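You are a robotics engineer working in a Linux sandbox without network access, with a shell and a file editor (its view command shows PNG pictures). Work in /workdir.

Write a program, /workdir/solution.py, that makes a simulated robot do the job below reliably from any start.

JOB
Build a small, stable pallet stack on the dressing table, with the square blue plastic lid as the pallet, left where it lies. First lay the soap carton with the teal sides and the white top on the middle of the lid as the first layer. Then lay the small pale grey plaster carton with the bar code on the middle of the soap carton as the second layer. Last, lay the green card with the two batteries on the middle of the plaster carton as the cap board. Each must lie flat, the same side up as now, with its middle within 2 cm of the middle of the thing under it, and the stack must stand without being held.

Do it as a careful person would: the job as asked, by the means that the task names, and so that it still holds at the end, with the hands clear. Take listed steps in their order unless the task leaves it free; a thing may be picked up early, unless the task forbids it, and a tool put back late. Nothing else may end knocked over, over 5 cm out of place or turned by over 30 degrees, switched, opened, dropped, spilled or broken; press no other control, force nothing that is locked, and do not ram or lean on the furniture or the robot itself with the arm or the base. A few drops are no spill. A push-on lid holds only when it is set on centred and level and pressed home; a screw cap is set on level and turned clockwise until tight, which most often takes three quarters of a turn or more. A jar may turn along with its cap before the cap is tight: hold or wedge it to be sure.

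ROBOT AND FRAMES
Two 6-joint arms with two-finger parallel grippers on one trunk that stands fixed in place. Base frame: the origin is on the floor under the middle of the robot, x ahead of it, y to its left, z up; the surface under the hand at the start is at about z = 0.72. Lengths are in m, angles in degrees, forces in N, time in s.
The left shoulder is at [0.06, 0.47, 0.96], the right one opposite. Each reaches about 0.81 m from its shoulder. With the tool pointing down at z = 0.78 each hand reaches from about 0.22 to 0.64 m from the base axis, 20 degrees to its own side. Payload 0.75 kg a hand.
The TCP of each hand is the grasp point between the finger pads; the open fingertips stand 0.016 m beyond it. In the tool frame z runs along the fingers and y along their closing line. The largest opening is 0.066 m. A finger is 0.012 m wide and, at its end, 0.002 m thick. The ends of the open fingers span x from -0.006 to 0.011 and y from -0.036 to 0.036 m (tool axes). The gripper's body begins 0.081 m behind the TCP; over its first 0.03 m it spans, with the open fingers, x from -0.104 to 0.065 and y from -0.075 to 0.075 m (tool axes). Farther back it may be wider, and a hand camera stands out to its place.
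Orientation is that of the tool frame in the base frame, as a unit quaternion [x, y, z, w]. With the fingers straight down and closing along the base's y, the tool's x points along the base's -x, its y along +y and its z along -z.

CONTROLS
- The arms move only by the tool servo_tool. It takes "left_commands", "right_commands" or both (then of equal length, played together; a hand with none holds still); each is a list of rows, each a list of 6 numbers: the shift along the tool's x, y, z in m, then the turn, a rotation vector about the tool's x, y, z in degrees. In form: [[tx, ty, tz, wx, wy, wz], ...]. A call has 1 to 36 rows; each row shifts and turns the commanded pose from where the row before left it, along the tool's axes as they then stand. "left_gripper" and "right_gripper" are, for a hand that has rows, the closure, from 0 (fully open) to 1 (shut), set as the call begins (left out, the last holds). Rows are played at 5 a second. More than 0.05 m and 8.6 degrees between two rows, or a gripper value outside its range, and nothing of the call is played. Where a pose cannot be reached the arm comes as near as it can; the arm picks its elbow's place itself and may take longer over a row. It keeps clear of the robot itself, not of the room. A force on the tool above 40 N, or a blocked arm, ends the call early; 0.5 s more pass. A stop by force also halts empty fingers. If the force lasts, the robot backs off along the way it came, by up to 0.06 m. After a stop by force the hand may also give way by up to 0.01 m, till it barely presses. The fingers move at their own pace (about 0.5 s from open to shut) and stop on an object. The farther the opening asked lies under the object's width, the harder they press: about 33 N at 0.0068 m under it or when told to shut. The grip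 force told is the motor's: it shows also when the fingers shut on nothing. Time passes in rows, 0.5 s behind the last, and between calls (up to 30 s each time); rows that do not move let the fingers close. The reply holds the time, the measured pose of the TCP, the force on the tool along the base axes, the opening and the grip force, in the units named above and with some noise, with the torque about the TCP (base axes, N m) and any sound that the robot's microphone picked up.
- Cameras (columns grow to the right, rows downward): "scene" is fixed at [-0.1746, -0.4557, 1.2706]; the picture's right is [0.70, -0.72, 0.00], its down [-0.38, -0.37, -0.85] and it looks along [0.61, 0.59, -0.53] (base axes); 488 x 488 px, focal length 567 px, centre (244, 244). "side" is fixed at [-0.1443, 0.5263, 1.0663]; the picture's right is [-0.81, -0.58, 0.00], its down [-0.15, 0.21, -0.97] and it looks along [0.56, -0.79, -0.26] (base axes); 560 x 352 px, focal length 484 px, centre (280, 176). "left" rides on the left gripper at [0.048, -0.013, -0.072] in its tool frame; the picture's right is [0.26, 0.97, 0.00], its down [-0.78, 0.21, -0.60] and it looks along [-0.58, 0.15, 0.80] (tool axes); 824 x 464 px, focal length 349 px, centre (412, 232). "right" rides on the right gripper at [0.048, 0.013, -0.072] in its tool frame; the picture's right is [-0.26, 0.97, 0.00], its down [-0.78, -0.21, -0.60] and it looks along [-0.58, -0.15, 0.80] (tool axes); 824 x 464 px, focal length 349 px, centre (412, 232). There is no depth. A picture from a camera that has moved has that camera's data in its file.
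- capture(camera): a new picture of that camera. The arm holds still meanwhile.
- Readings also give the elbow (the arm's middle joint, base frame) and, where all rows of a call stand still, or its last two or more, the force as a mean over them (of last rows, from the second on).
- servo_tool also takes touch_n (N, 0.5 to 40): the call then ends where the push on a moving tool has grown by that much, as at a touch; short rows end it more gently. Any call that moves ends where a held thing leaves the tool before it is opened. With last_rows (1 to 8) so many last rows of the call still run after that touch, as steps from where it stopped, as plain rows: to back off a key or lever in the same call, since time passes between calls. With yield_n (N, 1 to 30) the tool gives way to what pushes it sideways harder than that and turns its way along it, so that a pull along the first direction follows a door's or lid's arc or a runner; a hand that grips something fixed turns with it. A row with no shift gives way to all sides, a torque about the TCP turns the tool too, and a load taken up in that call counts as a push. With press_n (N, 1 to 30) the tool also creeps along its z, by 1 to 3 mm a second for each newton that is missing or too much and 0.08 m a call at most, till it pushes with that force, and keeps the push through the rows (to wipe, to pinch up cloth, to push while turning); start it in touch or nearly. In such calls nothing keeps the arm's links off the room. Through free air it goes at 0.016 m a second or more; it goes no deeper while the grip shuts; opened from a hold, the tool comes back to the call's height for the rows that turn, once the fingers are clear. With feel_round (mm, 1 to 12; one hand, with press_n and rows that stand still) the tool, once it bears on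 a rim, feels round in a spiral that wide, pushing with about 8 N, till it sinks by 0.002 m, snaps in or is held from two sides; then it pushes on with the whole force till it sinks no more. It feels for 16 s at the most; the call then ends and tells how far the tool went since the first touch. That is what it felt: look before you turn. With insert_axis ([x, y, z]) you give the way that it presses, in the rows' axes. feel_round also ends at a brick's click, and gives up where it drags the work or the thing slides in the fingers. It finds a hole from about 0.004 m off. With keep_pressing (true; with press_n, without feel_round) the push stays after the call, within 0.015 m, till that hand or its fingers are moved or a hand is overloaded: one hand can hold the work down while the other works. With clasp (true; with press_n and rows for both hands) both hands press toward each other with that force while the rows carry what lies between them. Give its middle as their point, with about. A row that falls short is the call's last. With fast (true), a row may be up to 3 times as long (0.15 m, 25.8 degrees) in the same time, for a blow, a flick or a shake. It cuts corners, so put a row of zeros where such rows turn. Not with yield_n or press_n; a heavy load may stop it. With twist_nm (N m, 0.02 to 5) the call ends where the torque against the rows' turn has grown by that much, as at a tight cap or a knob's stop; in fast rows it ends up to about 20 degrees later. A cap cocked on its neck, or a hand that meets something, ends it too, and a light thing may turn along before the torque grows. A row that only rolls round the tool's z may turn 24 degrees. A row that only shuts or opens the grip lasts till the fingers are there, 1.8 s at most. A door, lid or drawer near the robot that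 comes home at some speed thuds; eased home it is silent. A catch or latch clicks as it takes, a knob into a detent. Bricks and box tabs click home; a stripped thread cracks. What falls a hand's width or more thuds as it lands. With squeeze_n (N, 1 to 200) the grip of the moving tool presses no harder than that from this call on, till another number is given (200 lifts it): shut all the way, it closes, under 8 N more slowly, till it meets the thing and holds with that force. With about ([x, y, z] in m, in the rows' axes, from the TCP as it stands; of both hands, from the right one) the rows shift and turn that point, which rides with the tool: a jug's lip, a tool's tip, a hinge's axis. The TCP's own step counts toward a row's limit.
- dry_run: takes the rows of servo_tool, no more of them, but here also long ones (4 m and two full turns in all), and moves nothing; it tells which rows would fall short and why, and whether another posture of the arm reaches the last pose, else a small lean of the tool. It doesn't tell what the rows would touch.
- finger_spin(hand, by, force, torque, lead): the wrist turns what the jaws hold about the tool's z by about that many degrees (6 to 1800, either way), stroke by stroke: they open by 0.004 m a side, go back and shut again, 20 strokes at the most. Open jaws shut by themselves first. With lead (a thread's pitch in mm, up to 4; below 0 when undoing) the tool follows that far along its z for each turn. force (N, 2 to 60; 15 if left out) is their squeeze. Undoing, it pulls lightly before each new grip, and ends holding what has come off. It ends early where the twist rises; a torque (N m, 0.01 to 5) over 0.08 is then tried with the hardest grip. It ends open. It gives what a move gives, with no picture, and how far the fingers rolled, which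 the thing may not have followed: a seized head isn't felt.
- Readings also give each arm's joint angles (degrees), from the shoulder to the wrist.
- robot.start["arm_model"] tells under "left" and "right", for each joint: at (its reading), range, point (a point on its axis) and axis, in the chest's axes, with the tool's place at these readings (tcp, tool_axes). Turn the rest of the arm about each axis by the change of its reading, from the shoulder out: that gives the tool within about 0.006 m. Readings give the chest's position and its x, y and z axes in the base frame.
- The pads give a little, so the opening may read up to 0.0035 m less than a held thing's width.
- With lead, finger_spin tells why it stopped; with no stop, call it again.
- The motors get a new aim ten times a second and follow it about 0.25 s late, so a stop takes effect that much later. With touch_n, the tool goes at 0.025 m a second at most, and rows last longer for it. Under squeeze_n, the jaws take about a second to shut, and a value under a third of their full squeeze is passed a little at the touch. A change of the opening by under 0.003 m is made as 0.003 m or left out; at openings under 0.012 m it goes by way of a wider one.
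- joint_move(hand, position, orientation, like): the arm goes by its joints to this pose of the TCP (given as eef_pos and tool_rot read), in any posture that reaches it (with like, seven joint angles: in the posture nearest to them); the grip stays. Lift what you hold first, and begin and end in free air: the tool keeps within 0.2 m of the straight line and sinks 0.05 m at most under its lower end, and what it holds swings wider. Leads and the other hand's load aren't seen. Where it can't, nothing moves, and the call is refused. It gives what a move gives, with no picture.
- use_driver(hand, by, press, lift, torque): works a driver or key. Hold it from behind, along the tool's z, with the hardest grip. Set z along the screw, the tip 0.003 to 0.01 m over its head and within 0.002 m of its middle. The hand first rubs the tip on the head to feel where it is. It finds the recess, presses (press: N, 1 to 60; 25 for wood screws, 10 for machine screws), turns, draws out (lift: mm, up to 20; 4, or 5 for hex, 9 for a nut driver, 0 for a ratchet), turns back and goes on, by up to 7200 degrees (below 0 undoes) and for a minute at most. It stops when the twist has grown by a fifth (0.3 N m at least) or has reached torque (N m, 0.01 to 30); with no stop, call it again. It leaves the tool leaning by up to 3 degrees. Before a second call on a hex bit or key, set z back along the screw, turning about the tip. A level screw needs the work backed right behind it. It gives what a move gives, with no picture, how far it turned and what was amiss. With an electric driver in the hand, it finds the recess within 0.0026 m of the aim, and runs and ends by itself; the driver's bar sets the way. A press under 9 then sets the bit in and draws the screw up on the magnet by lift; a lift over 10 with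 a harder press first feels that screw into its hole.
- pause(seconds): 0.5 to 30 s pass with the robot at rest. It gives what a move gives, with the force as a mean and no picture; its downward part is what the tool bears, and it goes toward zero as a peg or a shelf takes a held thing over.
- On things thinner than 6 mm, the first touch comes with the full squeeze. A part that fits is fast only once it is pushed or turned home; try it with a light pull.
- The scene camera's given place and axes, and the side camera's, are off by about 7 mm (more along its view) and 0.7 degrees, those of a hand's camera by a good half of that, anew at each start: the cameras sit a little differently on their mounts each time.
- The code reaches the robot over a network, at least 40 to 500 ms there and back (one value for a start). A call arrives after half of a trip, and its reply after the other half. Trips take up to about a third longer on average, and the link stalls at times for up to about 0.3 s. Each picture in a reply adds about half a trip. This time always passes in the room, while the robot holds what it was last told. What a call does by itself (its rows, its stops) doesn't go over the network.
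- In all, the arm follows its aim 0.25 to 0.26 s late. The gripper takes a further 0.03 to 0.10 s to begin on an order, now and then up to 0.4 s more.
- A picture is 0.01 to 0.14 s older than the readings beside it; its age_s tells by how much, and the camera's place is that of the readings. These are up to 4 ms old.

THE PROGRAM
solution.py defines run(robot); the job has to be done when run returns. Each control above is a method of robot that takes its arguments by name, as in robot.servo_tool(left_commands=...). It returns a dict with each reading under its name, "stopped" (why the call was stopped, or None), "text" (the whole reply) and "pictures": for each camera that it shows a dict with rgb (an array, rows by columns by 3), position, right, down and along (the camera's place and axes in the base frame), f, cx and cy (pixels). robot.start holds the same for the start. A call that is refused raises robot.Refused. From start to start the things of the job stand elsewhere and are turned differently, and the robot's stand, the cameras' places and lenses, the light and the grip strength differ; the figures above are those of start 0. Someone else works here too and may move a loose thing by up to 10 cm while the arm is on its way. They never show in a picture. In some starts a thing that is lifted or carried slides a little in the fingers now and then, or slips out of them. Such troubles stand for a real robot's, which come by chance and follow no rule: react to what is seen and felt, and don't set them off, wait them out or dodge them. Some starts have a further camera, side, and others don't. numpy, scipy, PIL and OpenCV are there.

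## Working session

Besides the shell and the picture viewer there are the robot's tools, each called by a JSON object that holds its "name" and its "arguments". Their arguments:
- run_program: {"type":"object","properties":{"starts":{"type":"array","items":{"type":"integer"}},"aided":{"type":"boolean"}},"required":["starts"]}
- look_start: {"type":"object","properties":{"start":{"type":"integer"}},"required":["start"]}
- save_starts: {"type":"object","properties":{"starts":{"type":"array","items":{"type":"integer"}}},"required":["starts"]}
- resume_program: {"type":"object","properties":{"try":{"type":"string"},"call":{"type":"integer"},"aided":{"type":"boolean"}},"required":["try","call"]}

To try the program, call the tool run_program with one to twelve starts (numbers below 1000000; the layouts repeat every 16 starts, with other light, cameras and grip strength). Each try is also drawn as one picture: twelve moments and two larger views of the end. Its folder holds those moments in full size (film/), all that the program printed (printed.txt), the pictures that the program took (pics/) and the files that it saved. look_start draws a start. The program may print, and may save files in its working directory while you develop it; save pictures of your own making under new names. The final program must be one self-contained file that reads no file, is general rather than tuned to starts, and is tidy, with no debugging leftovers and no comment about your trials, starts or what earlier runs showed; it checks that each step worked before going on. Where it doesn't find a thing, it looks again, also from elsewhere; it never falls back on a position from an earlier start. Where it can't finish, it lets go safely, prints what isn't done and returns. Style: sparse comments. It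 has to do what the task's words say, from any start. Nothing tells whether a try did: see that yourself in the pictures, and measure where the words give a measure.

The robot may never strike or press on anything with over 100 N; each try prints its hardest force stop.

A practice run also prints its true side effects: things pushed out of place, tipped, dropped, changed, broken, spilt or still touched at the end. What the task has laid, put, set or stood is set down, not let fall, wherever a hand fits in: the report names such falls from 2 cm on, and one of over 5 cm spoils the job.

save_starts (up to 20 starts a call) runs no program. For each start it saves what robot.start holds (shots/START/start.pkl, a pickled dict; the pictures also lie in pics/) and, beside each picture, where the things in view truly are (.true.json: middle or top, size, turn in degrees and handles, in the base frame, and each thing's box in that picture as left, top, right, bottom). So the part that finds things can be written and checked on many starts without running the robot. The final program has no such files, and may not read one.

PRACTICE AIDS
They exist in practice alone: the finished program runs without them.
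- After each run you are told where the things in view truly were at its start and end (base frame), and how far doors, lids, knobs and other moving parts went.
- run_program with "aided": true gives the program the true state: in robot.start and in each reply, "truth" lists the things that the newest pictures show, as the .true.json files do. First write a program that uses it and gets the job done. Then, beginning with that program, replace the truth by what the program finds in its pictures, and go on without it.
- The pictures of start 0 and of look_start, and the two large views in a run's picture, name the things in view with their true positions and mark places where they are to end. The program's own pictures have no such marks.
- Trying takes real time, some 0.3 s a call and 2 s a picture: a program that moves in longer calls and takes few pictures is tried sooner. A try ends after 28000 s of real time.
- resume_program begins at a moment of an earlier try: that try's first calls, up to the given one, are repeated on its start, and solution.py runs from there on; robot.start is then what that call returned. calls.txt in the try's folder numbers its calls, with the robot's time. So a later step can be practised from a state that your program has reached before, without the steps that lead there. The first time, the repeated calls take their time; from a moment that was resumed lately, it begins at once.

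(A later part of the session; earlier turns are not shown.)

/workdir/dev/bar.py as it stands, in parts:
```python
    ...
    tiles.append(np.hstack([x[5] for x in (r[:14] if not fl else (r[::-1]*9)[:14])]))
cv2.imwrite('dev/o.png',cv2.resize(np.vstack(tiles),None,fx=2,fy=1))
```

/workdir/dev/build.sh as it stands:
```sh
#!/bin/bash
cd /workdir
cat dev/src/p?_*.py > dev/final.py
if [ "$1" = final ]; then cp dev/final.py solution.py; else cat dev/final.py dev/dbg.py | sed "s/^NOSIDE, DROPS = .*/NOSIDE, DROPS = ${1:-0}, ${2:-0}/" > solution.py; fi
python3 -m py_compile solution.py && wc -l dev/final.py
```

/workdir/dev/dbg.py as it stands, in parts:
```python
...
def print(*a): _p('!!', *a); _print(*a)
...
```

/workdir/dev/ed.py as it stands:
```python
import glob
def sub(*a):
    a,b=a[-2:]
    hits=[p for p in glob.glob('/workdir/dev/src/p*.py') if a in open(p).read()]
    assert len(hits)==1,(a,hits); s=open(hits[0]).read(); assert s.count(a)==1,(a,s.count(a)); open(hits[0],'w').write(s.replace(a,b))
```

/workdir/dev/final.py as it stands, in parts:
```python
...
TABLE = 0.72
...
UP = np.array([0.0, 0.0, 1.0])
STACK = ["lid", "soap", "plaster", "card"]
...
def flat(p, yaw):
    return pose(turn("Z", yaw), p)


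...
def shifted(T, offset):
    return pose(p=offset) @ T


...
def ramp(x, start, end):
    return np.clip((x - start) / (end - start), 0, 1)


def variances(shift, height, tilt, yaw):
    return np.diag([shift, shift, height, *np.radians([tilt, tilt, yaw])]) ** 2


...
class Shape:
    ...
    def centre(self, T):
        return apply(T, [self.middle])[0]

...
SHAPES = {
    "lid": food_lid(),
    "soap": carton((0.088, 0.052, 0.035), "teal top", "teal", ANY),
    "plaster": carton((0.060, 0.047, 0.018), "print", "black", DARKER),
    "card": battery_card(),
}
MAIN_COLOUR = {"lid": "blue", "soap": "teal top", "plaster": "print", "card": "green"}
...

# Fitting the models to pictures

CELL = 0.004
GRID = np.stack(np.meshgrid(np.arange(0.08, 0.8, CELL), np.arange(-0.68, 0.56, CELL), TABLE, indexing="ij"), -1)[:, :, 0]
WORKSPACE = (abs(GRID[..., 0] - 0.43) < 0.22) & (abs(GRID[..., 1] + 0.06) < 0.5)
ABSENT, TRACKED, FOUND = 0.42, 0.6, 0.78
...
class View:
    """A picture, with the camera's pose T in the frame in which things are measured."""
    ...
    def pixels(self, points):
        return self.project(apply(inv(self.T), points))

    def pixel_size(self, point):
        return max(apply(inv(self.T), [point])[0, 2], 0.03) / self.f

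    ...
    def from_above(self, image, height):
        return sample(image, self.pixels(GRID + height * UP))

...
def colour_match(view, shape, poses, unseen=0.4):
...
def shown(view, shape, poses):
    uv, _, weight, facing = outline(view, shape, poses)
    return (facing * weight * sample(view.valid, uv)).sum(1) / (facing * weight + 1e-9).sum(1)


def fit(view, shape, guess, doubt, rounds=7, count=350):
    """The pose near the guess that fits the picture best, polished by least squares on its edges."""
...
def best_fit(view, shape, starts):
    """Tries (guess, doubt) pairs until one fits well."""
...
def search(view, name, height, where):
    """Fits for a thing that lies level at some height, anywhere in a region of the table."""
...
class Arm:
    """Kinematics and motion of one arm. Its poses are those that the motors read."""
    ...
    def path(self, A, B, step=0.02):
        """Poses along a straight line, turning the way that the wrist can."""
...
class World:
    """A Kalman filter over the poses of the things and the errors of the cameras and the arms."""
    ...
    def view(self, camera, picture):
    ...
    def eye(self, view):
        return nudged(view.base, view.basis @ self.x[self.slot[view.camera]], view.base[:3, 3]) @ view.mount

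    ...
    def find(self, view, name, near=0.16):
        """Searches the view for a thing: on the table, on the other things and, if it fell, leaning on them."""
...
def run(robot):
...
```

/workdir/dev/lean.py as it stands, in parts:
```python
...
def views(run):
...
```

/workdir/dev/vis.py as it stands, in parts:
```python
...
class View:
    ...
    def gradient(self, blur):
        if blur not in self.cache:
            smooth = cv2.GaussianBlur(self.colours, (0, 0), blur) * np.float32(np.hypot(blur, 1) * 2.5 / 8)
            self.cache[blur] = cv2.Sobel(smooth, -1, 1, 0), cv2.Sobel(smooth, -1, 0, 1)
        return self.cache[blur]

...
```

```bash
cd /workdir; grep -v ' mv ' runs/014_start143/notes.txt | cut -c1-150 | head -50; python3 - <<'EOF'
import sys,pickle
sys.path.insert(0,'dev')
from final import *
L=pickle.load(open('runs/014_start143/log.pkl','rb'))
pics=[(c,p) for c,p in L[0][1]['pictures'].items()]+[(e[1]['camera'],e[2]['pictures'][e[1]['camera']]) for e in L if e[0]=='capture']
tiles=[]
for c,p in pics:
    v=View(c,p); tr=np.array([0.44,0.108,0.729]); u=v.pixels([tr])[0]
    if not (0<u[0]<p['rgb'].shape[1] and 0<u[1]<p['rgb'].shape[0]): continue
    s=120/(0.07/v.pixel_size(tr))
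    im=cv2.warpAffine(np.ascontiguousarray(p['rgb'][...,::-1]),np.array([[s,0,120-s*u[0]],[0,s,120-s*u[1]]]),(240,240))
    cv2.putText(im,c,(5,16),0,0.5,(0,255,255),1); tiles.append(im)
tiles+=[tiles[0]*0]*(-len(tiles)%5)
cv2.imwrite('dev/o.png',np.vstack([np.hstack(tiles[i:i+5]) for i in range(0,len(tiles),5)]))
EOF
```

```text
  0 surv           sc |-           |-           |-           |-          
  0 surv           le |-           |-           |-           |-          
  0 surv           ri |-           |-           |-           |-          
     find lid scene True [357. -89. 720.] tilt 0
     find soap scene True [336.  44. 720.] tilt 0
     find plaster scene False  
     find card scene False  
     find plaster left False  
     find card left False  
     find plaster right False  
     find card right True [ 379. -387.  720.] tilt 0
  1 surv.loca      sc |+1.12/1.0 |+0.96/1.0   0  0  0 |-           |- -18  5 -0
     find plaster scene False  
  5 surv.loca      sc |+1.13/1.0 |+0.95/1.0   0  0  0 |-           |- -18  6 -0
     find plaster scene False  
  8 surv.loca      le |+0.82/0.4 |+0.99/0.9  -1 -0  0 |-           |-  -9  0 -0
     find plaster left False  
 13 surv.loca      ri |+1.17/1.0 |+1.00/0.8  -0  0 -0 |-           |+0.64/0.6  -1 -0 -1
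     find plaster right False  
 17 surv.loca      le |- |-  -0  0 -0 |-           |-  -1 -0 -1
     find plaster left False  
 20 surv.loca      ri |-0.72/0.4 |-  -0  0  0 |-           |+0.80/0.8  -1 -0 -0
     find plaster right False  
 24 surv.loca      le |-0.62/0.3 |+1.00/0.3  -0  0  0 |-           |-  -1 -0 -0
     find plaster left False  
 29 surv.loca      ri |+1.15/0.4 |+1.00/0.5  -0  0 -0 |-           |-  -0 -0 -0
     find plaster right False  
 33 surv.loca      le |- |-  -0  0 -0 |-           |-  -0 -0 -0
     find plaster left False  
 36 surv.loca      ri |- |-  -0  0 -0 |-           |+0.93/1.0   0 -0 -0
     find plaster right False  
!! Not done, because the plaster could not be found. Not known to be in place: soap, plaster, card.
```

View /workdir/dev/o.png

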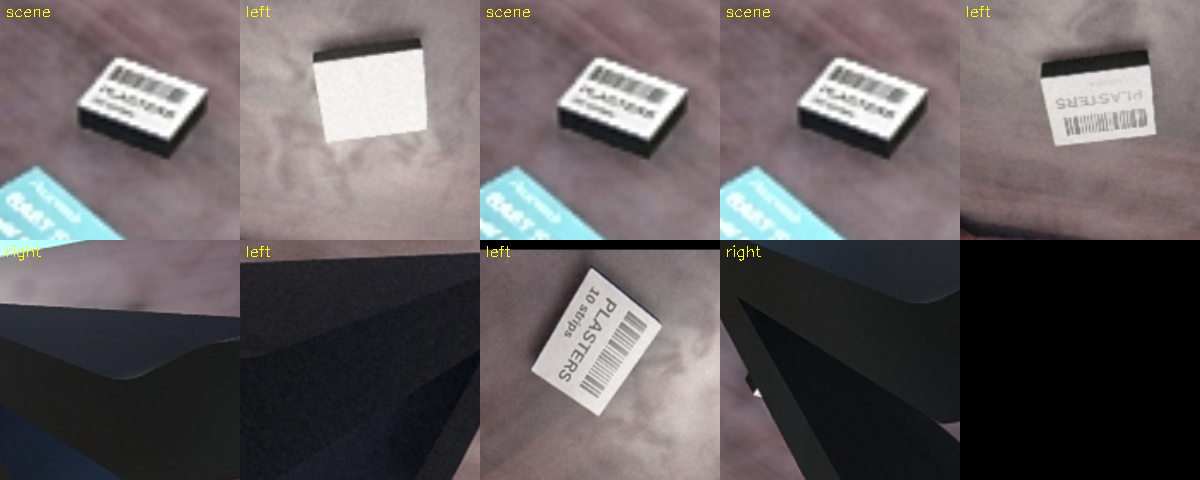

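```bash
cd /workdir; cat > dev/why.py <<'EOF'
import sys,pickle
sys.path.insert(0,'dev')
from final import *
L=pickle.load(open('runs/014_start143/log.pkl','rb'))
pics=[(c,p) for c,p in L[0][1]['pictures'].items()]+[(e[1]['camera'],e[2]['pictures'][e[1]['camera']]) for e in L if e[0]=='capture']
tr=np.array([0.44,0.108,0.729]); tiles=[]
for c,p in pics:
    v=View(c,p); u=v.pixels([tr])[0]
    if c=='right' or not (0<u[0]<p['rgb'].shape[1] and 0<u[1]<p['rgb'].shape[0]): continue
    size=0.047/2/CELL
    found=v.from_above(v.classes['print']*v.valid,0.018)
    (xx, xy), (_, yy) = map(np.gradient, np.gradient(cv2.GaussianBlur(found, (0, 0), 0.8 * size)))
    blob = size ** 2 * (-xx - yy - np.hypot(xx - yy, 2 * xy))
    fs=search(v,'plaster',0,WORKSPACE)
    f=fit(v,SHAPES['plaster'],flat([*tr[:2],TABLE],-70),variances(0.015,0.005,2,8))
    print(c,'blob at truth %.2f'%blob[norm(GRID[...,:2]-tr[:2],axis=2)<0.03].max(),[(round(float(g.quality),2),int(1e3*norm(g.T[:2,3]-tr[:2]))) for g in fs],'direct %.2f'%f.quality)
    tiles.append(np.vstack([np.uint8(v.from_above(np.float32(p['rgb'][...,::-1]),0.018)),np.uint8(np.dstack([found*255]*3))]))
cv2.imwrite('dev/o.png',np.hstack([tiles[i] for i in (0,1,4,6)]))
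EOF
python3 dev/why.py; ls shots | wc -l; ls dev
```

```text
scene blob at truth 0.06 [(0.52, 226), (0.48, 438), (0.37, 325), (0.28, 178)] direct 0.98
left blob at truth 0.00 [(0.74, 187), (0.53, 172), (0.71, 188), (0.23, 115)] direct 1.04
scene blob at truth 0.06 [(0.52, 227), (0.49, 438), (0.4, 325), (0.25, 178)] direct 0.98
scene blob at truth 0.06 [(0.51, 330), (0.49, 330), (0.51, 330), (0.38, 330)] direct 0.98
left blob at truth 0.05 [(0.62, 165), (0.58, 165), (0.68, 177), (0.68, 177)] direct 1.05
left blob at truth -0.00 [(0.27, 191), (0.32, 98), (0.29, 98), (0.05, 145)] direct 0.08
left blob at truth 0.10 [(0.48, 186), (0.64, 199), (0.4, 195), (0.41, 191)] direct 1.05
16
D.npy
after.py
aided1.py
bar.py
body.pkl
build.sh
calls.py
data.py
dbg.py
ed.py
err.pkl
fcal.py
final.py
fing.py
joint.py
kin.py
lag.py
lc.pkl
lean.py
leanq.py
left.png
m.py
mont.py
near.py
o.png
o1.png
ov.py
over.py
probe_tail.py
q.pkl
raw.py
replay.py
right.png
sc0.png
sc1.png
short.py
show.py
side.png
src
src_before_lean
summ.py
t1.py
t10.py
t11.py
t12.py
t13.py
t14.py
t15.py
t16.py
t17.py
t2.py
t3.py
t4.py
t5.py
t6.py
t7.py
t8.py
t9.py
tr.py
vis.py
why.py
```

View /workdir/dev/o.png

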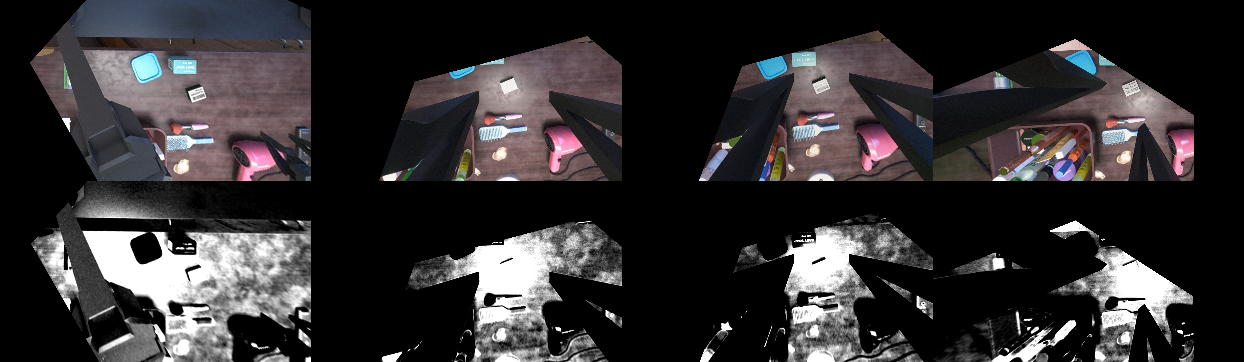

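{"name": "save_starts", "arguments": {"starts": [200,201,202,203,204,205,206,207,208,209,210,211,212,213,214,215,216,217,218,219]}}

```text
shots/200: start.pkl, pics/000_scene.true.json, pics/000_right.true.json, pics/000_left.true.json, pics/000_side.true.json
shots/201: start.pkl, pics/000_scene.true.json, pics/000_right.true.json, pics/000_left.true.json, pics/000_side.true.json
shots/202: start.pkl, pics/000_scene.true.json, pics/000_right.true.json, pics/000_left.true.json, pics/000_side.true.json
shots/203: start.pkl, pics/000_scene.true.json, pics/000_right.true.json, pics/000_left.true.json, pics/000_side.true.json
shots/204: start.pkl, pics/000_scene.true.json, pics/000_right.true.json, pics/000_left.true.json, pics/000_side.true.json
shots/205: start.pkl, pics/000_scene.true.json, pics/000_right.true.json, pics/000_left.true.json, pics/000_side.true.json
shots/206: start.pkl, pics/000_scene.true.json, pics/000_right.true.json, pics/000_left.true.json, pics/000_side.true.json
shots/207: start.pkl, pics/000_scene.true.json, pics/000_right.true.json, pics/000_left.true.json, pics/000_side.true.json
shots/208: start.pkl, pics/000_scene.true.json, pics/000_right.true.json, pics/000_left.true.json, pics/000_side.true.json
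shots/209: start.pkl, pics/000_scene.true.json, pics/000_right.true.json, pics/000_left.true.json, pics/000_side.true.json
shots/210: start.pkl, pics/000_scene.true.json, pics/000_right.true.json, pics/000_left.true.json, pics/000_side.true.json
shots/211: start.pkl, pics/000_scene.true.json, pics/000_right.true.json, pics/000_left.true.json, pics/000_side.true.json
shots/212: start.pkl, pics/000_scene.true.json, pics/000_right.true.json, pics/000_left.true.json, pics/000_side.true.json
shots/213: start.pkl, pics/000_scene.true.json, pics/000_right.true.json, pics/000_left.true.json, pics/000_side.true.json
shots/214: start.pkl, pics/000_scene.true.json, pics/000_right.true.json, pics/000_left.true.json, pics/000_side.true.json
shots/215: start.pkl, pics/000_scene.true.json, pics/000_right.true.json, pics/000_left.true.json, pics/000_side.true.json
shots/216: start.pkl, pics/000_scene.true.json, pics/000_right.true.json, pics/000_left.true.json, pics/000_side.true.json
shots/217: start.pkl, pics/000_scene.true.json, pics/000_right.true.json, pics/000_left.true.json, pics/000_side.true.json
shots/218: start.pkl, pics/000_scene.true.json, pics/000_right.true.json, pics/000_left.true.json, pics/000_side.true.json
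shots/219: start.pkl, pics/000_scene.true.json, pics/000_right.true.json, pics/000_left.true.json, pics/000_side.true.json
```

```bash
cd /workdir; ls shots shots/200 shots/200/pics | head -60 | tr '\n' ' '; python3 -c "
import json,glob
t=json.load(open(glob.glob('shots/200/pics/*scene.true.json')[0])); print(str(t)[:700])"; du -sh runs; df -h /workdir | tail -1
```

```text
shots: 0 1 10 11 12 13 14 15 2 200 201 202 203 204 205 206 207 208 209 210 211 212 213 214 215 216 217 218 219 3 4 5 6 7 8 9  shots/200: pics start.pkl  shots/200/pics: 000_left.json 000_left.png 000_left.true.json 000_right.json 000_right.png 000_right.true.json 000_scene.json 000_scene.png 000_scene.true.json 000_side.json 000_side.png 000_side.true.json {'time_s': 0.0, 'things': [{'name': 'soap box', 'centre': [0.407, 0.146, 0.737], 'size': [0.088, 0.052, 0.035], 'yaw': -90.0, 'tilt': 0, 'foot_top_z': [0.72, 0.755], 'box': [231, 377, 298, 452]}, {'name': 'food box lid', 'centre': [0.458, -0.132, 0.724], 'size': [0.106, 0.106, 0.009], 'yaw': -121.0, 'tilt': 0, 'foot_top_z': [0.72, 0.729], 'box': [101, 280, 166, 341]}, {'name': 'plaster box', 'centre': [0.47, 0.028, 0.729], 'size': [0.06, 0.047, 0.018], 'yaw': 121.0, 'tilt': 0, 'foot_top_z': [0.72, 0.738], 'box': [158, 361, 207, 405]}, {'name': 'battery pack', 'centre': [0.388, -0.335, 0.728], 'size': [0.106, 0.056, 0.016], 'yaw': 0.0, 'tilt': 0, 'foot_top_z': [0.72, 0.736], 'box': [76, 196, 
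5.4G	runs
/dev/vda        252G  7.1G   75G   9% /
```

{"name": "save_starts", "arguments": {"starts": [220,221,222,223,224,225,226,227,228,229,230,231,232,233,234,235,236,237,238,239]}}

```text
shots/220: start.pkl, pics/000_scene.true.json, pics/000_right.true.json, pics/000_left.true.json, pics/000_side.true.json
shots/221: start.pkl, pics/000_scene.true.json, pics/000_right.true.json, pics/000_left.true.json, pics/000_side.true.json
shots/222: start.pkl, pics/000_scene.true.json, pics/000_right.true.json, pics/000_left.true.json, pics/000_side.true.json
shots/223: start.pkl, pics/000_scene.true.json, pics/000_right.true.json, pics/000_left.true.json, pics/000_side.true.json
shots/224: start.pkl, pics/000_scene.true.json, pics/000_right.true.json, pics/000_left.true.json, pics/000_side.true.json
shots/225: start.pkl, pics/000_scene.true.json, pics/000_right.true.json, pics/000_left.true.json, pics/000_side.true.json
shots/226: start.pkl, pics/000_scene.true.json, pics/000_right.true.json, pics/000_left.true.json, pics/000_side.true.json
shots/227: start.pkl, pics/000_scene.true.json, pics/000_right.true.json, pics/000_left.true.json, pics/000_side.true.json
shots/228: start.pkl, pics/000_scene.true.json, pics/000_right.true.json, pics/000_left.true.json, pics/000_side.true.json
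shots/229: start.pkl, pics/000_scene.true.json, pics/000_right.true.json, pics/000_left.true.json, pics/000_side.true.json
shots/230: start.pkl, pics/000_scene.true.json, pics/000_right.true.json, pics/000_left.true.json, pics/000_side.true.json
shots/231: start.pkl, pics/000_scene.true.json, pics/000_right.true.json, pics/000_left.true.json, pics/000_side.true.json
shots/232: start.pkl, pics/000_scene.true.json, pics/000_right.true.json, pics/000_left.true.json, pics/000_side.true.json
shots/233: start.pkl, pics/000_scene.true.json, pics/000_right.true.json, pics/000_left.true.json, pics/000_side.true.json
shots/234: start.pkl, pics/000_scene.true.json, pics/000_right.true.json, pics/000_left.true.json, pics/000_side.true.json
shots/235: start.pkl, pics/000_scene.true.json, pics/000_right.true.json, pics/000_left.true.json, pics/000_side.true.json
shots/236: start.pkl, pics/000_scene.true.json, pics/000_right.true.json, pics/000_left.true.json, pics/000_side.true.json
shots/237: start.pkl, pics/000_scene.true.json, pics/000_right.true.json, pics/000_left.true.json, pics/000_side.true.json
shots/238: start.pkl, pics/000_scene.true.json, pics/000_right.true.json, pics/000_left.true.json, pics/000_side.true.json
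shots/239: start.pkl, pics/000_scene.true.json, pics/000_right.true.json, pics/000_left.true.json, pics/000_side.true.json
```

{"name": "save_starts", "arguments": {"starts": [240,241,242,243,244,245,246,247,248,249,250,251,252,253,254,255,256,257,258,259]}}

```text
shots/240: start.pkl, pics/000_scene.true.json, pics/000_right.true.json, pics/000_left.true.json, pics/000_side.true.json
shots/241: start.pkl, pics/000_scene.true.json, pics/000_right.true.json, pics/000_left.true.json, pics/000_side.true.json
shots/242: start.pkl, pics/000_scene.true.json, pics/000_right.true.json, pics/000_left.true.json, pics/000_side.true.json
shots/243: start.pkl, pics/000_scene.true.json, pics/000_right.true.json, pics/000_left.true.json, pics/000_side.true.json
shots/244: start.pkl, pics/000_scene.true.json, pics/000_right.true.json, pics/000_left.true.json, pics/000_side.true.json
shots/245: start.pkl, pics/000_scene.true.json, pics/000_right.true.json, pics/000_left.true.json, pics/000_side.true.json
shots/246: start.pkl, pics/000_scene.true.json, pics/000_right.true.json, pics/000_left.true.json, pics/000_side.true.json
shots/247: start.pkl, pics/000_scene.true.json, pics/000_right.true.json, pics/000_left.true.json, pics/000_side.true.json
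shots/248: start.pkl, pics/000_scene.true.json, pics/000_right.true.json, pics/000_left.true.json, pics/000_side.true.json
shots/249: start.pkl, pics/000_scene.true.json, pics/000_right.true.json, pics/000_left.true.json, pics/000_side.true.json
shots/250: start.pkl, pics/000_scene.true.json, pics/000_right.true.json, pics/000_left.true.json, pics/000_side.true.json
shots/251: start.pkl, pics/000_scene.true.json, pics/000_right.true.json, pics/000_left.true.json, pics/000_side.true.json
shots/252: start.pkl, pics/000_scene.true.json, pics/000_right.true.json, pics/000_left.true.json, pics/000_side.true.json
shots/253: start.pkl, pics/000_scene.true.json, pics/000_right.true.json, pics/000_left.true.json, pics/000_side.true.json
shots/254: start.pkl, pics/000_scene.true.json, pics/000_right.true.json, pics/000_left.true.json, pics/000_side.true.json
shots/255: start.pkl, pics/000_scene.true.json, pics/000_right.true.json, pics/000_left.true.json, pics/000_side.true.json
shots/256: start.pkl, pics/000_scene.true.json, pics/000_right.true.json, pics/000_left.true.json, pics/000_side.true.json
shots/257: start.pkl, pics/000_scene.true.json, pics/000_right.true.json, pics/000_left.true.json, pics/000_side.true.json
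shots/258: start.pkl, pics/000_scene.true.json, pics/000_right.true.json, pics/000_left.true.json, pics/000_side.true.json
shots/259: start.pkl, pics/000_scene.true.json, pics/000_right.true.json, pics/000_left.true.json, pics/000_side.true.json
```

```bash
cd /workdir; cat > dev/mkbench.py <<'EOF'
import pickle,glob,json,os
os.makedirs('dev/bench',exist_ok=True)
N={'food box lid':'lid','soap box':'soap','plaster box':'plaster','battery pack':'card'}
truth={}
for s in range(16):
    truth[s]={N[t['name']]:t for f in glob.glob(f'shots/{s}/pics/*.true.json') for t in json.load(open(f))['things'] if t['name'] in N}
for d in glob.glob('shots/*'):
    s=int(d.split('/')[1]); pickle.dump((pickle.load(open(d+'/start.pkl','rb')),truth[s%16]),open(f'dev/bench/{s}.pkl','wb'))
for f in sorted(glob.glob('runs/0[01]*/log.pkl')):
    s=int(f.split('start')[1].split('/')[0])
    if s<100 or os.path.exists(f'dev/bench/{s}.pkl'): continue
    L=pickle.load(open(f,'rb')); S=L[0][1]; S.pop('truth',None); pickle.dump((S,truth[s%16]),open(f'dev/bench/{s}.pkl','wb'))
print(len(glob.glob('dev/bench/*')),[len(t) for t in truth.values()])
EOF
python3 dev/mkbench.py
cat > dev/bench.py <<'EOF'
import os; os.environ['OMP_NUM_THREADS']=os.environ['OPENBLAS_NUM_THREADS']='1'
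import sys,pickle,glob,time
sys.path.insert(0,'dev')
from final import *
from multiprocessing import Pool
cv2.setNumThreads(1)
names=sys.argv[1].split(',')
def one(f):
    S,tr=pickle.load(open(f,'rb')); s=int(f.split('/')[-1][:-4])
    class R: start=S
    w=World(R,{h:Arm(R,h) for h in('left','right')}); out=[]
    for cam,p in S['pictures'].items():
        v=w.view(cam,p)
        for n in names:
            T=flat([*tr[n]['centre'][:2],TABLE],0); sh=min(shown(v,SHAPES[n],shifted(T,d)[None])[0] for d in ((0,0,0),(.015,0,0),(-.015,0,0),(0,.015,0),(0,-.015,0)))
            t=time.time(); fs=[g for g in search(v,n,0,WORKSPACE) if g.shown>0.55]; t=time.time()-t
            e=[norm(g.T[:2,3]-T[:2,3]) for g in fs]
            good=max([g.quality for g,d in zip(fs,e) if d<0.05],default=0); bad=max([(g.quality,tuple((g.T[:2,3]*1e3).round())) for g,d in zip(fs,e) if d>=0.05],default=(0,()))
            out.append((s,cam,n,sh,good,bad[0],bad[1],t))
    return out
if __name__=='__main__':
    R=sum(Pool(2).map(one,sorted(glob.glob('dev/bench/*.pkl')),4),[]); pickle.dump(R,open('dev/bench_%s.pkl'%'_'.join(names),'wb'))
    for n in names:
        print('==',n,'time %.2f'%np.mean([r[7] for r in R if r[2]==n]))
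        for cam in('scene','side','left','right'):
            r=[x for x in R if x[1]==cam and x[2]==n]; vis=[x for x in r if x[3]>0.85]; miss=[x for x in vis if x[4]<=FOUND]
            print(' ',cam,'visible',len(vis),'missed',len(miss),[(x[0],round(float(x[4]),2)) for x in miss[:9]],'false',[(x[0],round(float(x[5]),2),tuple(map(int,x[6]))) for x in sorted(r,key=lambda x:-x[5])[:3]])
EOF
time python3 dev/bench.py plaster,card,soap,lid
```

```text
122 [4, 4, 4, 4, 4, 4, 4, 4, 4, 4, 4, 4, 4, 4, 4, 4]
== plaster time 0.41
  scene visible 119 missed 23 [(100, 0.0), (11, 0.0), (119, 0.0), (136, 0.0), (14, 0.0), (143, 0.0), (2, 0.0), (204, 0.0), (211, 0.7)] false [(14, 0.94, (455, 44)), (137, 0.68, (436, -252)), (119, 0.67, (648, 15))]
  side visible 88 missed 6 [(213, 0.0), (237, 0.0), (242, 0.0), (245, 0.0), (247, 0.0), (9, 0.0)] false [(256, 0.65, (342, -217)), (207, 0.61, (406, -437)), (255, 0.59, (411, -396))]
  left visible 29 missed 17 [(108, 0.0), (111, 0.0), (12, 0.0), (122, 0.0), (123, 0.0), (126, 0.0), (127, 0.0), (143, 0.0), (15, 0.0)] false [(15, 0.76, (608, 25)), (223, 0.74, (610, 25)), (143, 0.74, (612, 22))]
  right visible 1 missed 0 [] false [(126, 0.75, (629, -3)), (249, 0.71, (437, -251)), (103, 0.7, (614, -20))]
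== card time 0.35
  scene visible 112 missed 3 [(124, 0.77), (144, 0.68), (224, 0.69)] false [(115, 0.67, (331, 192)), (144, 0.59, (390, 147)), (143, 0.57, (356, 71))]
  side visible 88 missed 10 [(0, 0.0), (103, 0.71), (107, 0.75), (215, 0.69), (222, 0.72), (223, 0.6), (228, 0.75), (233, 0.73), (244, 0.69)] false [(0, 0.66, (399, 86)), (11, 0.61, (676, -580)), (223, 0.56, (324, 156))]
  left visible 0 missed 0 [] false [(145, 0.85, (420, 135)), (125, 0.83, (324, 134)), (106, 0.8, (387, 174))]
  right visible 63 missed 0 [] false [(232, 0.5, (589, -412)), (253, 0.48, (551, -467)), (221, 0.46, (554, -465))]
== soap time 0.42
  scene visible 117 missed 1 [(14, 0.0)] false [(14, 0.88, (445, 150)), (114, 0.77, (630, -17)), (200, 0.75, (624, 37))]
  side visible 85 missed 4 [(107, 0.0), (207, 0.0), (225, 0.0), (258, 0.0)] false [(207, 0.82, (323, -14)), (258, 0.64, (318, -174)), (204, 0.62, (355, -11))]
  left visible 35 missed 6 [(120, 0.77), (134, 0.75), (222, 0.75), (242, 0.0), (247, 0.67), (258, 0.77)] false [(222, 0.61, (421, -29)), (235, 0.6, (378, -75)), (212, 0.59, (442, 14))]
  right visible 0 missed 0 [] false [(256, 0.65, (443, -175)), (211, 0.63, (388, -175)), (8, 0.63, (440, -140))]
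== lid time 0.41
  scene visible 110 missed 1 [(144, 0.77)] false [(111, 0.37, (284, 60)), (0, 0.0, ()), (1, 0.0, ())]
  side visible 88 missed 1 [(213, 0.78)] false [(211, 0.95, (428, -225)), (207, 0.85, (345, -138)), (0, 0.0, ())]
  left visible 0 missed 0 [] false [(234, 0.42, (365, 162)), (231, 0.38, (377, 136)), (210, 0.38, (489, 142))]
  right visible 21 missed 0 [] false [(141, 0.57, (562, -488)), (123, 0.52, (621, -464)), (115, 0.43, (586, -439))]
real	6m22.471s
user	12m24.103s
sys	0m5.147s
```

```bash
cd /workdir; cat > dev/cue.py <<'EOF'
import os; os.environ['OMP_NUM_THREADS']=os.environ['OPENBLAS_NUM_THREADS']='1'
import sys,pickle,glob,time
sys.path.insert(0,'dev')
from final import *
from multiprocessing import Pool
cv2.setNumThreads(1)
def hess(found,size):
    (xx, xy), (_, yy) = map(np.gradient, np.gradient(cv2.GaussianBlur(found, (0, 0), 0.8 * size)))
    return size ** 2 * (-xx - yy - np.hypot(xx - yy, 2 * xy))
def rank(blob,c,thr=0.06):
    blob=blob*WORKSPACE
    for i in range(40):
        if blob.max()<thr: break
        p=GRID[np.unravel_index(blob.argmax(),blob.shape)]
        if norm(p[:2]-c[:2])<0.017: return i
        blob[norm(GRID-p,axis=2)<0.022]=0
    return 99
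def one(f):
    S,tr=pickle.load(open(f,'rb')); s=int(f.split('/')[-1][:-4])
    class R: start=S
    w=World(R,{h:Arm(R,h) for h in('left','right')}); out=[]; n='plaster'; shape=SHAPES[n]
    for cam,p in S['pictures'].items():
        v=w.view(cam,p); T=flat([*tr[n]['centre'][:2],TABLE],tr[n]['yaw'])
        if min(shown(v,shape,shifted(T,d)[None])[0] for d in ((0,0,0),(.015,0,0),(-.015,0,0),(0,.015,0),(0,-.015,0)))<0.85: continue
        g=best_fit(v,shape,[(T,variances(d,0.002,2,8)) for d in (0.012,0.02,0.035)])
        if g.quality<0.75: out.append((s,cam,None,g.quality)); continue
        cen=shape.centre(g.T); eye=v.T[:3,3]; top=TABLE+0.018; c=eye+(cen+0.009*UP-eye)*(top-eye[2])/(cen[2]+0.009-eye[2])
        size=0.047/2/CELL; light=cv2.GaussianBlur(v.colours[...,0],(0,0),0.8)
        ab=lambda im:v.from_above(np.float32(im*v.valid),0.018)
        A=hess(ab(v.classes['print']),size)
        B=hess(ab(v.classes['print']*light/200),size)
        C=hess(ab(v.classes['print']*(light/200)**2),size)
        L=v.from_above(light,0.018); L=cv2.morphologyEx(L,cv2.MORPH_CLOSE,np.ones((3,3))); 
        th=cv2.morphologyEx(L,cv2.MORPH_TOPHAT,np.ones((19,19)))/(L+20)
        D=hess(np.float32(ramp(th,0.05,0.3)*cv2.dilate(ab(v.classes['print']),np.ones((2,2)))),size)
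        out.append((s,cam,[rank(x,c) for x in(A,B,C,D,np.maximum(A,B),np.maximum(A,D),np.maximum(B,D))],g.quality))
    return out
if __name__=='__main__':
    R=sum(Pool(2).map(one,sorted(glob.glob('dev/bench/*.pkl')),4),[])
    print('unfit',[(r[0],r[1],round(float(r[3]),2)) for r in R if r[2] is None])
    for cam in('scene','side','left'):
        k=np.array([r[2] for r in R if r[1]==cam and r[2]]); print(cam,len(k),'>=24',(k>=24).sum(0),'>=10',(k>=10).sum(0),'>=4',(k>=4).sum(0))
EOF
time python3 dev/cue.py
```

```text
unfit [(211, 'scene', 0.71)]
scene 118 >=24 [22  0  0  0  0  0  0] >=10 [38  1  0  0  1  0  0] >=4 [62 23 31  1 28  2  3]
side 88 >=24 [10  0  0  0  0  0  0] >=10 [19  0  0  0  0  0  0] >=4 [33  4  8  0  8  0  2]
left 32 >=24 [25  0  0  0  0  0  0] >=10 [30  2  0  0  2  0  0] >=4 [30  4  1  2 10  3  2]
real	0m24.060s
user	0m44.184s
sys	0m2.900s
```

```bash
cd /workdir; python3 - <<'EOF'
import sys; sys.path.insert(0,'dev')
from ed import sub
sub('''    found = view.from_above(view.classes[MAIN_COLOUR[name]] * view.valid, top)
''','''    light = cv2.morphologyEx(view.from_above(view.colours[..., 0], top), cv2.MORPH_CLOSE, np.ones((3, 3)))
    brighter = cv2.morphologyEx(light, cv2.MORPH_TOPHAT, np.ones([2 * int(1.6 * size) + 1] * 2)) / (light + 20)
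    found = view.from_above(view.classes[MAIN_COLOUR[name]] * view.valid, top) * (0.4 + 0.6 * ramp(brighter, 0.05, 0.3))
''')
sub('''    while len(guesses) < 24 and blob.max() > 0.06:
''','''    while len(guesses) < 24 and blob.max() > 0.03:
''')
EOF
dev/build.sh 1 0; time python3 dev/bench.py plaster,card,soap,lid
```

```text
1334 dev/final.py
== plaster time 0.40
  scene visible 119 missed 3 [(14, 0.0), (211, 0.71), (217, 0.78)] false [(14, 0.94, (455, 43)), (109, 0.73, (338, -409)), (123, 0.7, (449, -359))]
  side visible 88 missed 0 [] false [(256, 0.65, (343, -220)), (14, 0.58, (592, -407)), (240, 0.57, (344, -219))]
  left visible 29 missed 0 [] false [(15, 0.76, (608, 25)), (223, 0.74, (610, 25)), (143, 0.74, (611, 22))]
  right visible 1 missed 0 [] false [(241, 0.77, (303, -359)), (228, 0.69, (467, -144)), (221, 0.69, (625, -326))]
== card time 0.36
  scene visible 112 missed 3 [(124, 0.77), (144, 0.69), (224, 0.69)] false [(115, 0.67, (331, 192)), (144, 0.59, (390, 147)), (143, 0.57, (356, 71))]
  side visible 88 missed 11 [(0, 0.0), (100, 0.77), (103, 0.71), (107, 0.75), (215, 0.69), (222, 0.72), (223, 0.6), (228, 0.75), (233, 0.73)] false [(0, 0.66, (399, 86)), (223, 0.55, (324, 157)), (3, 0.55, (331, 95))]
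  left visible 0 missed 0 [] false [(145, 0.85, (420, 135)), (125, 0.83, (324, 134)), (106, 0.8, (387, 174))]
  right visible 63 missed 0 [] false [(232, 0.5, (589, -412)), (253, 0.48, (551, -467)), (221, 0.46, (554, -465))]
== soap time 0.42
  scene visible 117 missed 1 [(14, 0.0)] false [(14, 0.88, (445, 148)), (200, 0.75, (624, 37)), (13, 0.67, (596, 5))]
  side visible 85 missed 1 [(258, 0.0)] false [(207, 0.74, (320, -19)), (258, 0.65, (318, -175)), (210, 0.55, (324, -182))]
  left visible 35 missed 6 [(120, 0.77), (134, 0.75), (222, 0.75), (242, 0.0), (247, 0.67), (258, 0.77)] false [(222, 0.61, (421, -29)), (235, 0.6, (378, -75)), (212, 0.59, (442, 14))]
  right visible 0 missed 0 [] false [(256, 0.65, (443, -175)), (8, 0.63, (440, -140)), (219, 0.62, (390, -90))]
== lid time 0.41
  scene visible 110 missed 1 [(144, 0.77)] false [(111, 0.37, (283, 61)), (0, 0.0, ()), (1, 0.0, ())]
  side visible 88 missed 1 [(213, 0.78)] false [(211, 0.95, (427, -224)), (207, 0.85, (345, -139)), (0, 0.0, ())]
  left visible 0 missed 0 [] false [(234, 0.42, (365, 162)), (231, 0.38, (377, 136)), (210, 0.38, (489, 142))]
  right visible 21 missed 0 [] false [(141, 0.57, (562, -488)), (123, 0.52, (621, -464)), (115, 0.43, (586, -439))]
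real	6m23.538s
user	12m25.687s
sys	0m4.650s
```

```bash
cd /workdir; python3 - <<'EOF'
import pickle,numpy as np,sys,glob
R=pickle.load(open('dev/bench_plaster_card_soap_lid.pkl','rb'))
for n in('lid','soap','plaster','card'):
    for g,cams in(('fixed',('scene','side')),('hand',('left','right'))):
        r=[x for x in R if x[2]==n and x[1] in cams]; t=[x[4] for x in r if x[3]>0.85 and x[4]>0]; f=[x[5] for x in r if x[0] not in(14,211,207)]
        print(n,g,len(t),'true',np.percentile(t,[0,5,25,50]).round(2),'false',np.percentile(f,[50,90,97,100]).round(2))
sys.path.insert(0,'dev')
from final import *
tiles=[]
for s,cam,n,xy in((241,'right','plaster',(303,-359)),(15,'left','plaster',(608,25)),(145,'left','card',(420,135)),(200,'scene','soap',(624,37)),(109,'scene','plaster',(338,-409)),(211,'scene','plaster',None),(144,'scene','card',None),(224,'scene','card',None),(242,'left','soap',None),(247,'left','soap',None)):
    S,tr=pickle.load(open(f'dev/bench/{s}.pkl','rb')); p=S['pictures'][cam]; v=View(cam,p)
    c=np.array([*np.array(xy)/1e3,0.735]) if xy else np.array(tr[n]['centre']); u=v.pixels([c])[0]; k=120/(0.09/v.pixel_size(c))
    im=cv2.warpAffine(np.ascontiguousarray(p['rgb'][...,::-1]),np.array([[k,0,120-k*u[0]],[0,k,120-k*u[1]]]),(240,240))
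    cv2.putText(im,f'{s} {cam} {n} {"F" if xy else "miss"}',(5,16),0,0.5,(0,255,255),1); tiles.append(im)
cv2.imwrite('dev/o.png',np.vstack([np.hstack(tiles[i:i+5]) for i in (0,5)]))
EOF
```

```text
lid fixed 198 true [0.77 0.87 1.01 1.06] false [0.   0.   0.   0.37]
lid hand 21 true [1.06 1.08 1.13 1.16] false [0.   0.28 0.37 0.57]
soap fixed 200 true [0.78 0.85 0.93 0.97] false [0.   0.42 0.5  0.75]
soap hand 34 true [0.67 0.75 0.84 0.91] false [0.39 0.56 0.61 0.65]
plaster fixed 206 true [0.71 0.89 0.97 1.  ] false [0.31 0.53 0.6  0.73]
plaster hand 30 true [0.82 0.86 0.96 0.99] false [0.5  0.66 0.68 0.77]
card fixed 199 true [0.6  0.75 0.88 0.97] false [0.   0.   0.53 0.67]
card hand 63 true [0.92 0.94 0.99 1.05] false [0.   0.67 0.73 0.85]
```

View /workdir/dev/o.png

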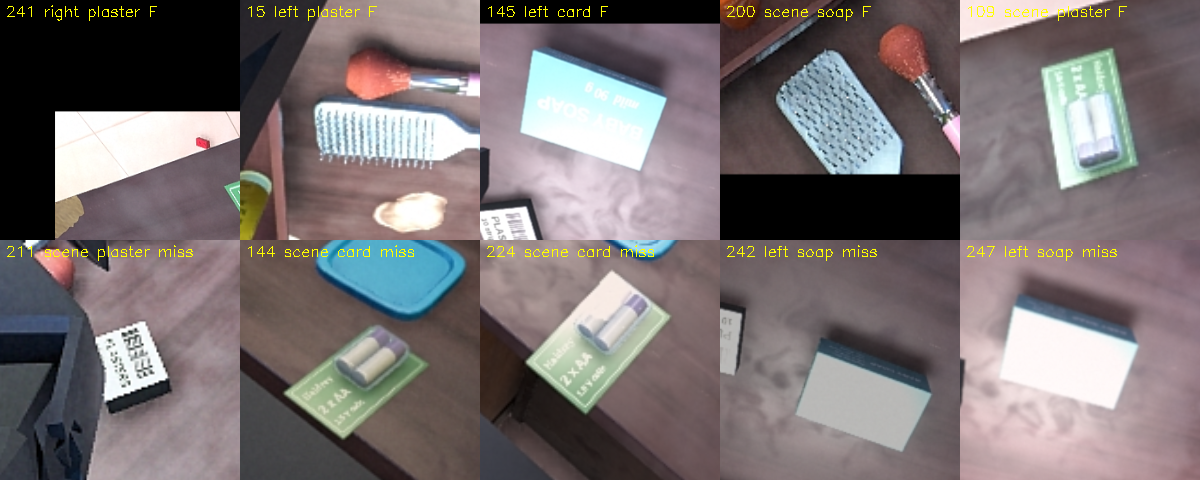

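```bash
cd /workdir; cat > dev/glare.py <<'EOF'
import os; os.environ['OMP_NUM_THREADS']=os.environ['OPENBLAS_NUM_THREADS']='1'
import sys,glob,pickle
sys.path.insert(0,'dev')
from final import *
import lean
from multiprocessing import Pool
cv2.setNumThreads(1)
def one(run):
    out=[]
    for st,v,pic in lean.views(run):
        if st[2] not in('left','right'): continue
        for n,T in st[6].items():
            if n not in st[7] or shown(v,SHAPES[n],T[None])[0]<0.5 or st[5].get(n) is False: continue
            if any(st[6][o][2,3]>T[2,3]+0.003 and norm(st[6][o][:2,3]-T[:2,3])<0.12 for o in st[6] if o!=n): continue
            out.append((run[-3:],st[1],n,float(colour_match(v,SHAPES[n],T[None],0.05)[0]),float(v.colours[...,0].max())))
    return out
if __name__=='__main__':
    R=sum(Pool(2).map(one,[r for r in sorted(os.listdir('runs')) if r[:3] in('010','011','014')]),[])
    print('white',np.percentile([r[4] for r in R],[0,5,25,50,100]).round())
    for n in STACK:
        r=sorted([x for x in R if x[2]==n],key=lambda x:x[3]); print(n,len(r),(100*np.percentile([x[3] for x in r],[0,1,3,10,50])).round(),[(x[0],x[1],round(x[3],2)) for x in r[:6]])
EOF
python3 dev/glare.py; python3 - <<'EOF'
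import sys; sys.path.insert(0,'dev')
from ed import sub
sub('''        glare = ramp(light, 190, 235) * ramp(gr, -10, -2)
''','''        green = light + (gr - bg) / 3
        exposure = green / max(green.max(), 140)
        glare = np.maximum(ramp(light, 190, 235) * ramp(gr, -10, -2), ramp(exposure, 0.86, 0.94))
''')
sub('''cv2.erode(ramp(light, 180, 220), np.ones((5, 5)))''','''cv2.erode(ramp(exposure, 0.75, 0.9), np.ones((5, 5)))''')
sub('''                    world.find(view, name)
            if not world.missing and''','''                    world.find(view, name, near=0.1 + 0.05 * len(seen))
            if not world.missing and''')
EOF
dev/build.sh 1 0; python3 dev/glare.py
```

```text
white [183. 236. 254. 255. 255.]
lid 135 [ 66.  68.  73.  95. 100.] [('114', 4, 0.66), ('114', 8, 0.68), ('114', 6, 0.68), ('114', 14, 0.72), ('140', 14, 0.72), ('108', 14, 0.79)]
soap 501 [60. 71. 78. 87. 97.] [('112', 35, 0.6), ('119', 79, 0.62), ('120', 76, 0.67), ('103', 77, 0.69), ('137', 89, 0.7), ('104', 113, 0.71)]
plaster 613 [14. 50. 59. 81. 96.] [('135', 40, 0.14), ('119', 40, 0.22), ('112', 20, 0.32), ('121', 122, 0.32), ('118', 194, 0.48), ('118', 196, 0.48)]
card 317 [ 4. 38. 43. 63. 98.] [('135', 75, 0.04), ('113', 11, 0.05), ('101', 55, 0.35), ('117', 90, 0.37), ('113', 14, 0.39), ('117', 96, 0.39)]
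1336 dev/final.py
white [183. 236. 254. 255. 255.]
lid 135 [ 66.  68.  73.  95. 100.] [('114', 4, 0.66), ('114', 8, 0.68), ('114', 6, 0.68), ('114', 14, 0.72), ('140', 14, 0.72), ('108', 14, 0.79)]
soap 501 [62. 72. 78. 88. 97.] [('119', 79, 0.62), ('120', 76, 0.67), ('103', 77, 0.69), ('137', 89, 0.7), ('104', 113, 0.71), ('119', 73, 0.72)]
plaster 613 [14. 50. 59. 81. 96.] [('135', 40, 0.14), ('119', 40, 0.22), ('112', 20, 0.32), ('121', 122, 0.32), ('118', 194, 0.48), ('118', 196, 0.48)]
card 317 [ 4. 38. 43. 63. 98.] [('135', 75, 0.04), ('113', 11, 0.05), ('101', 55, 0.35), ('117', 90, 0.37), ('117', 96, 0.39), ('113', 14, 0.39)]
```

```bash
cd /workdir; ls; ls dev; wc -l dev/src/*; cat dev/build.sh
```

```text
__pycache__
dev
pics
runs
shots
solution.py
start0
D.npy
after.py
aided1.py
bar.py
bench
bench.py
bench_plaster_card_soap_lid.pkl
body.pkl
build.sh
calls.py
cue.py
data.py
dbg.py
ed.py
err.pkl
fcal.py
final.py
fing.py
glare.py
joint.py
kin.py
lag.py
lc.pkl
lean.py
leanq.py
left.png
m.py
mkbench.py
mont.py
near.py
o.png
o1.png
ov.py
over.py
probe_tail.py
q.pkl
raw.py
replay.py
right.png
sc0.png
sc1.png
short.py
show.py
side.png
src
src_before_lean
summ.py
t1.py
t10.py
t11.py
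t12.py
t13.py
t14.py
t15.py
t16.py
t17.py
t2.py
t3.py
t4.py
t5.py
t6.py
t7.py
t8.py
t9.py
tr.py
vis.py
why.py
   90 dev/src/p1_geometry.py
  418 dev/src/p2_vision.py
  129 dev/src/p3_arm.py
  250 dev/src/p4_world.py
  164 dev/src/p5_plan.py
  285 dev/src/p6_job.py
 1336 total
#!/bin/bash
cd /workdir
cat dev/src/p?_*.py > dev/final.py
if [ "$1" = final ]; then cp dev/final.py solution.py; else cat dev/final.py dev/dbg.py | sed "s/^NOSIDE, DROPS = .*/NOSIDE, DROPS = ${1:-0}, ${2:-0}/" > solution.py; fi
python3 -m py_compile solution.py && wc -l dev/final.py
```

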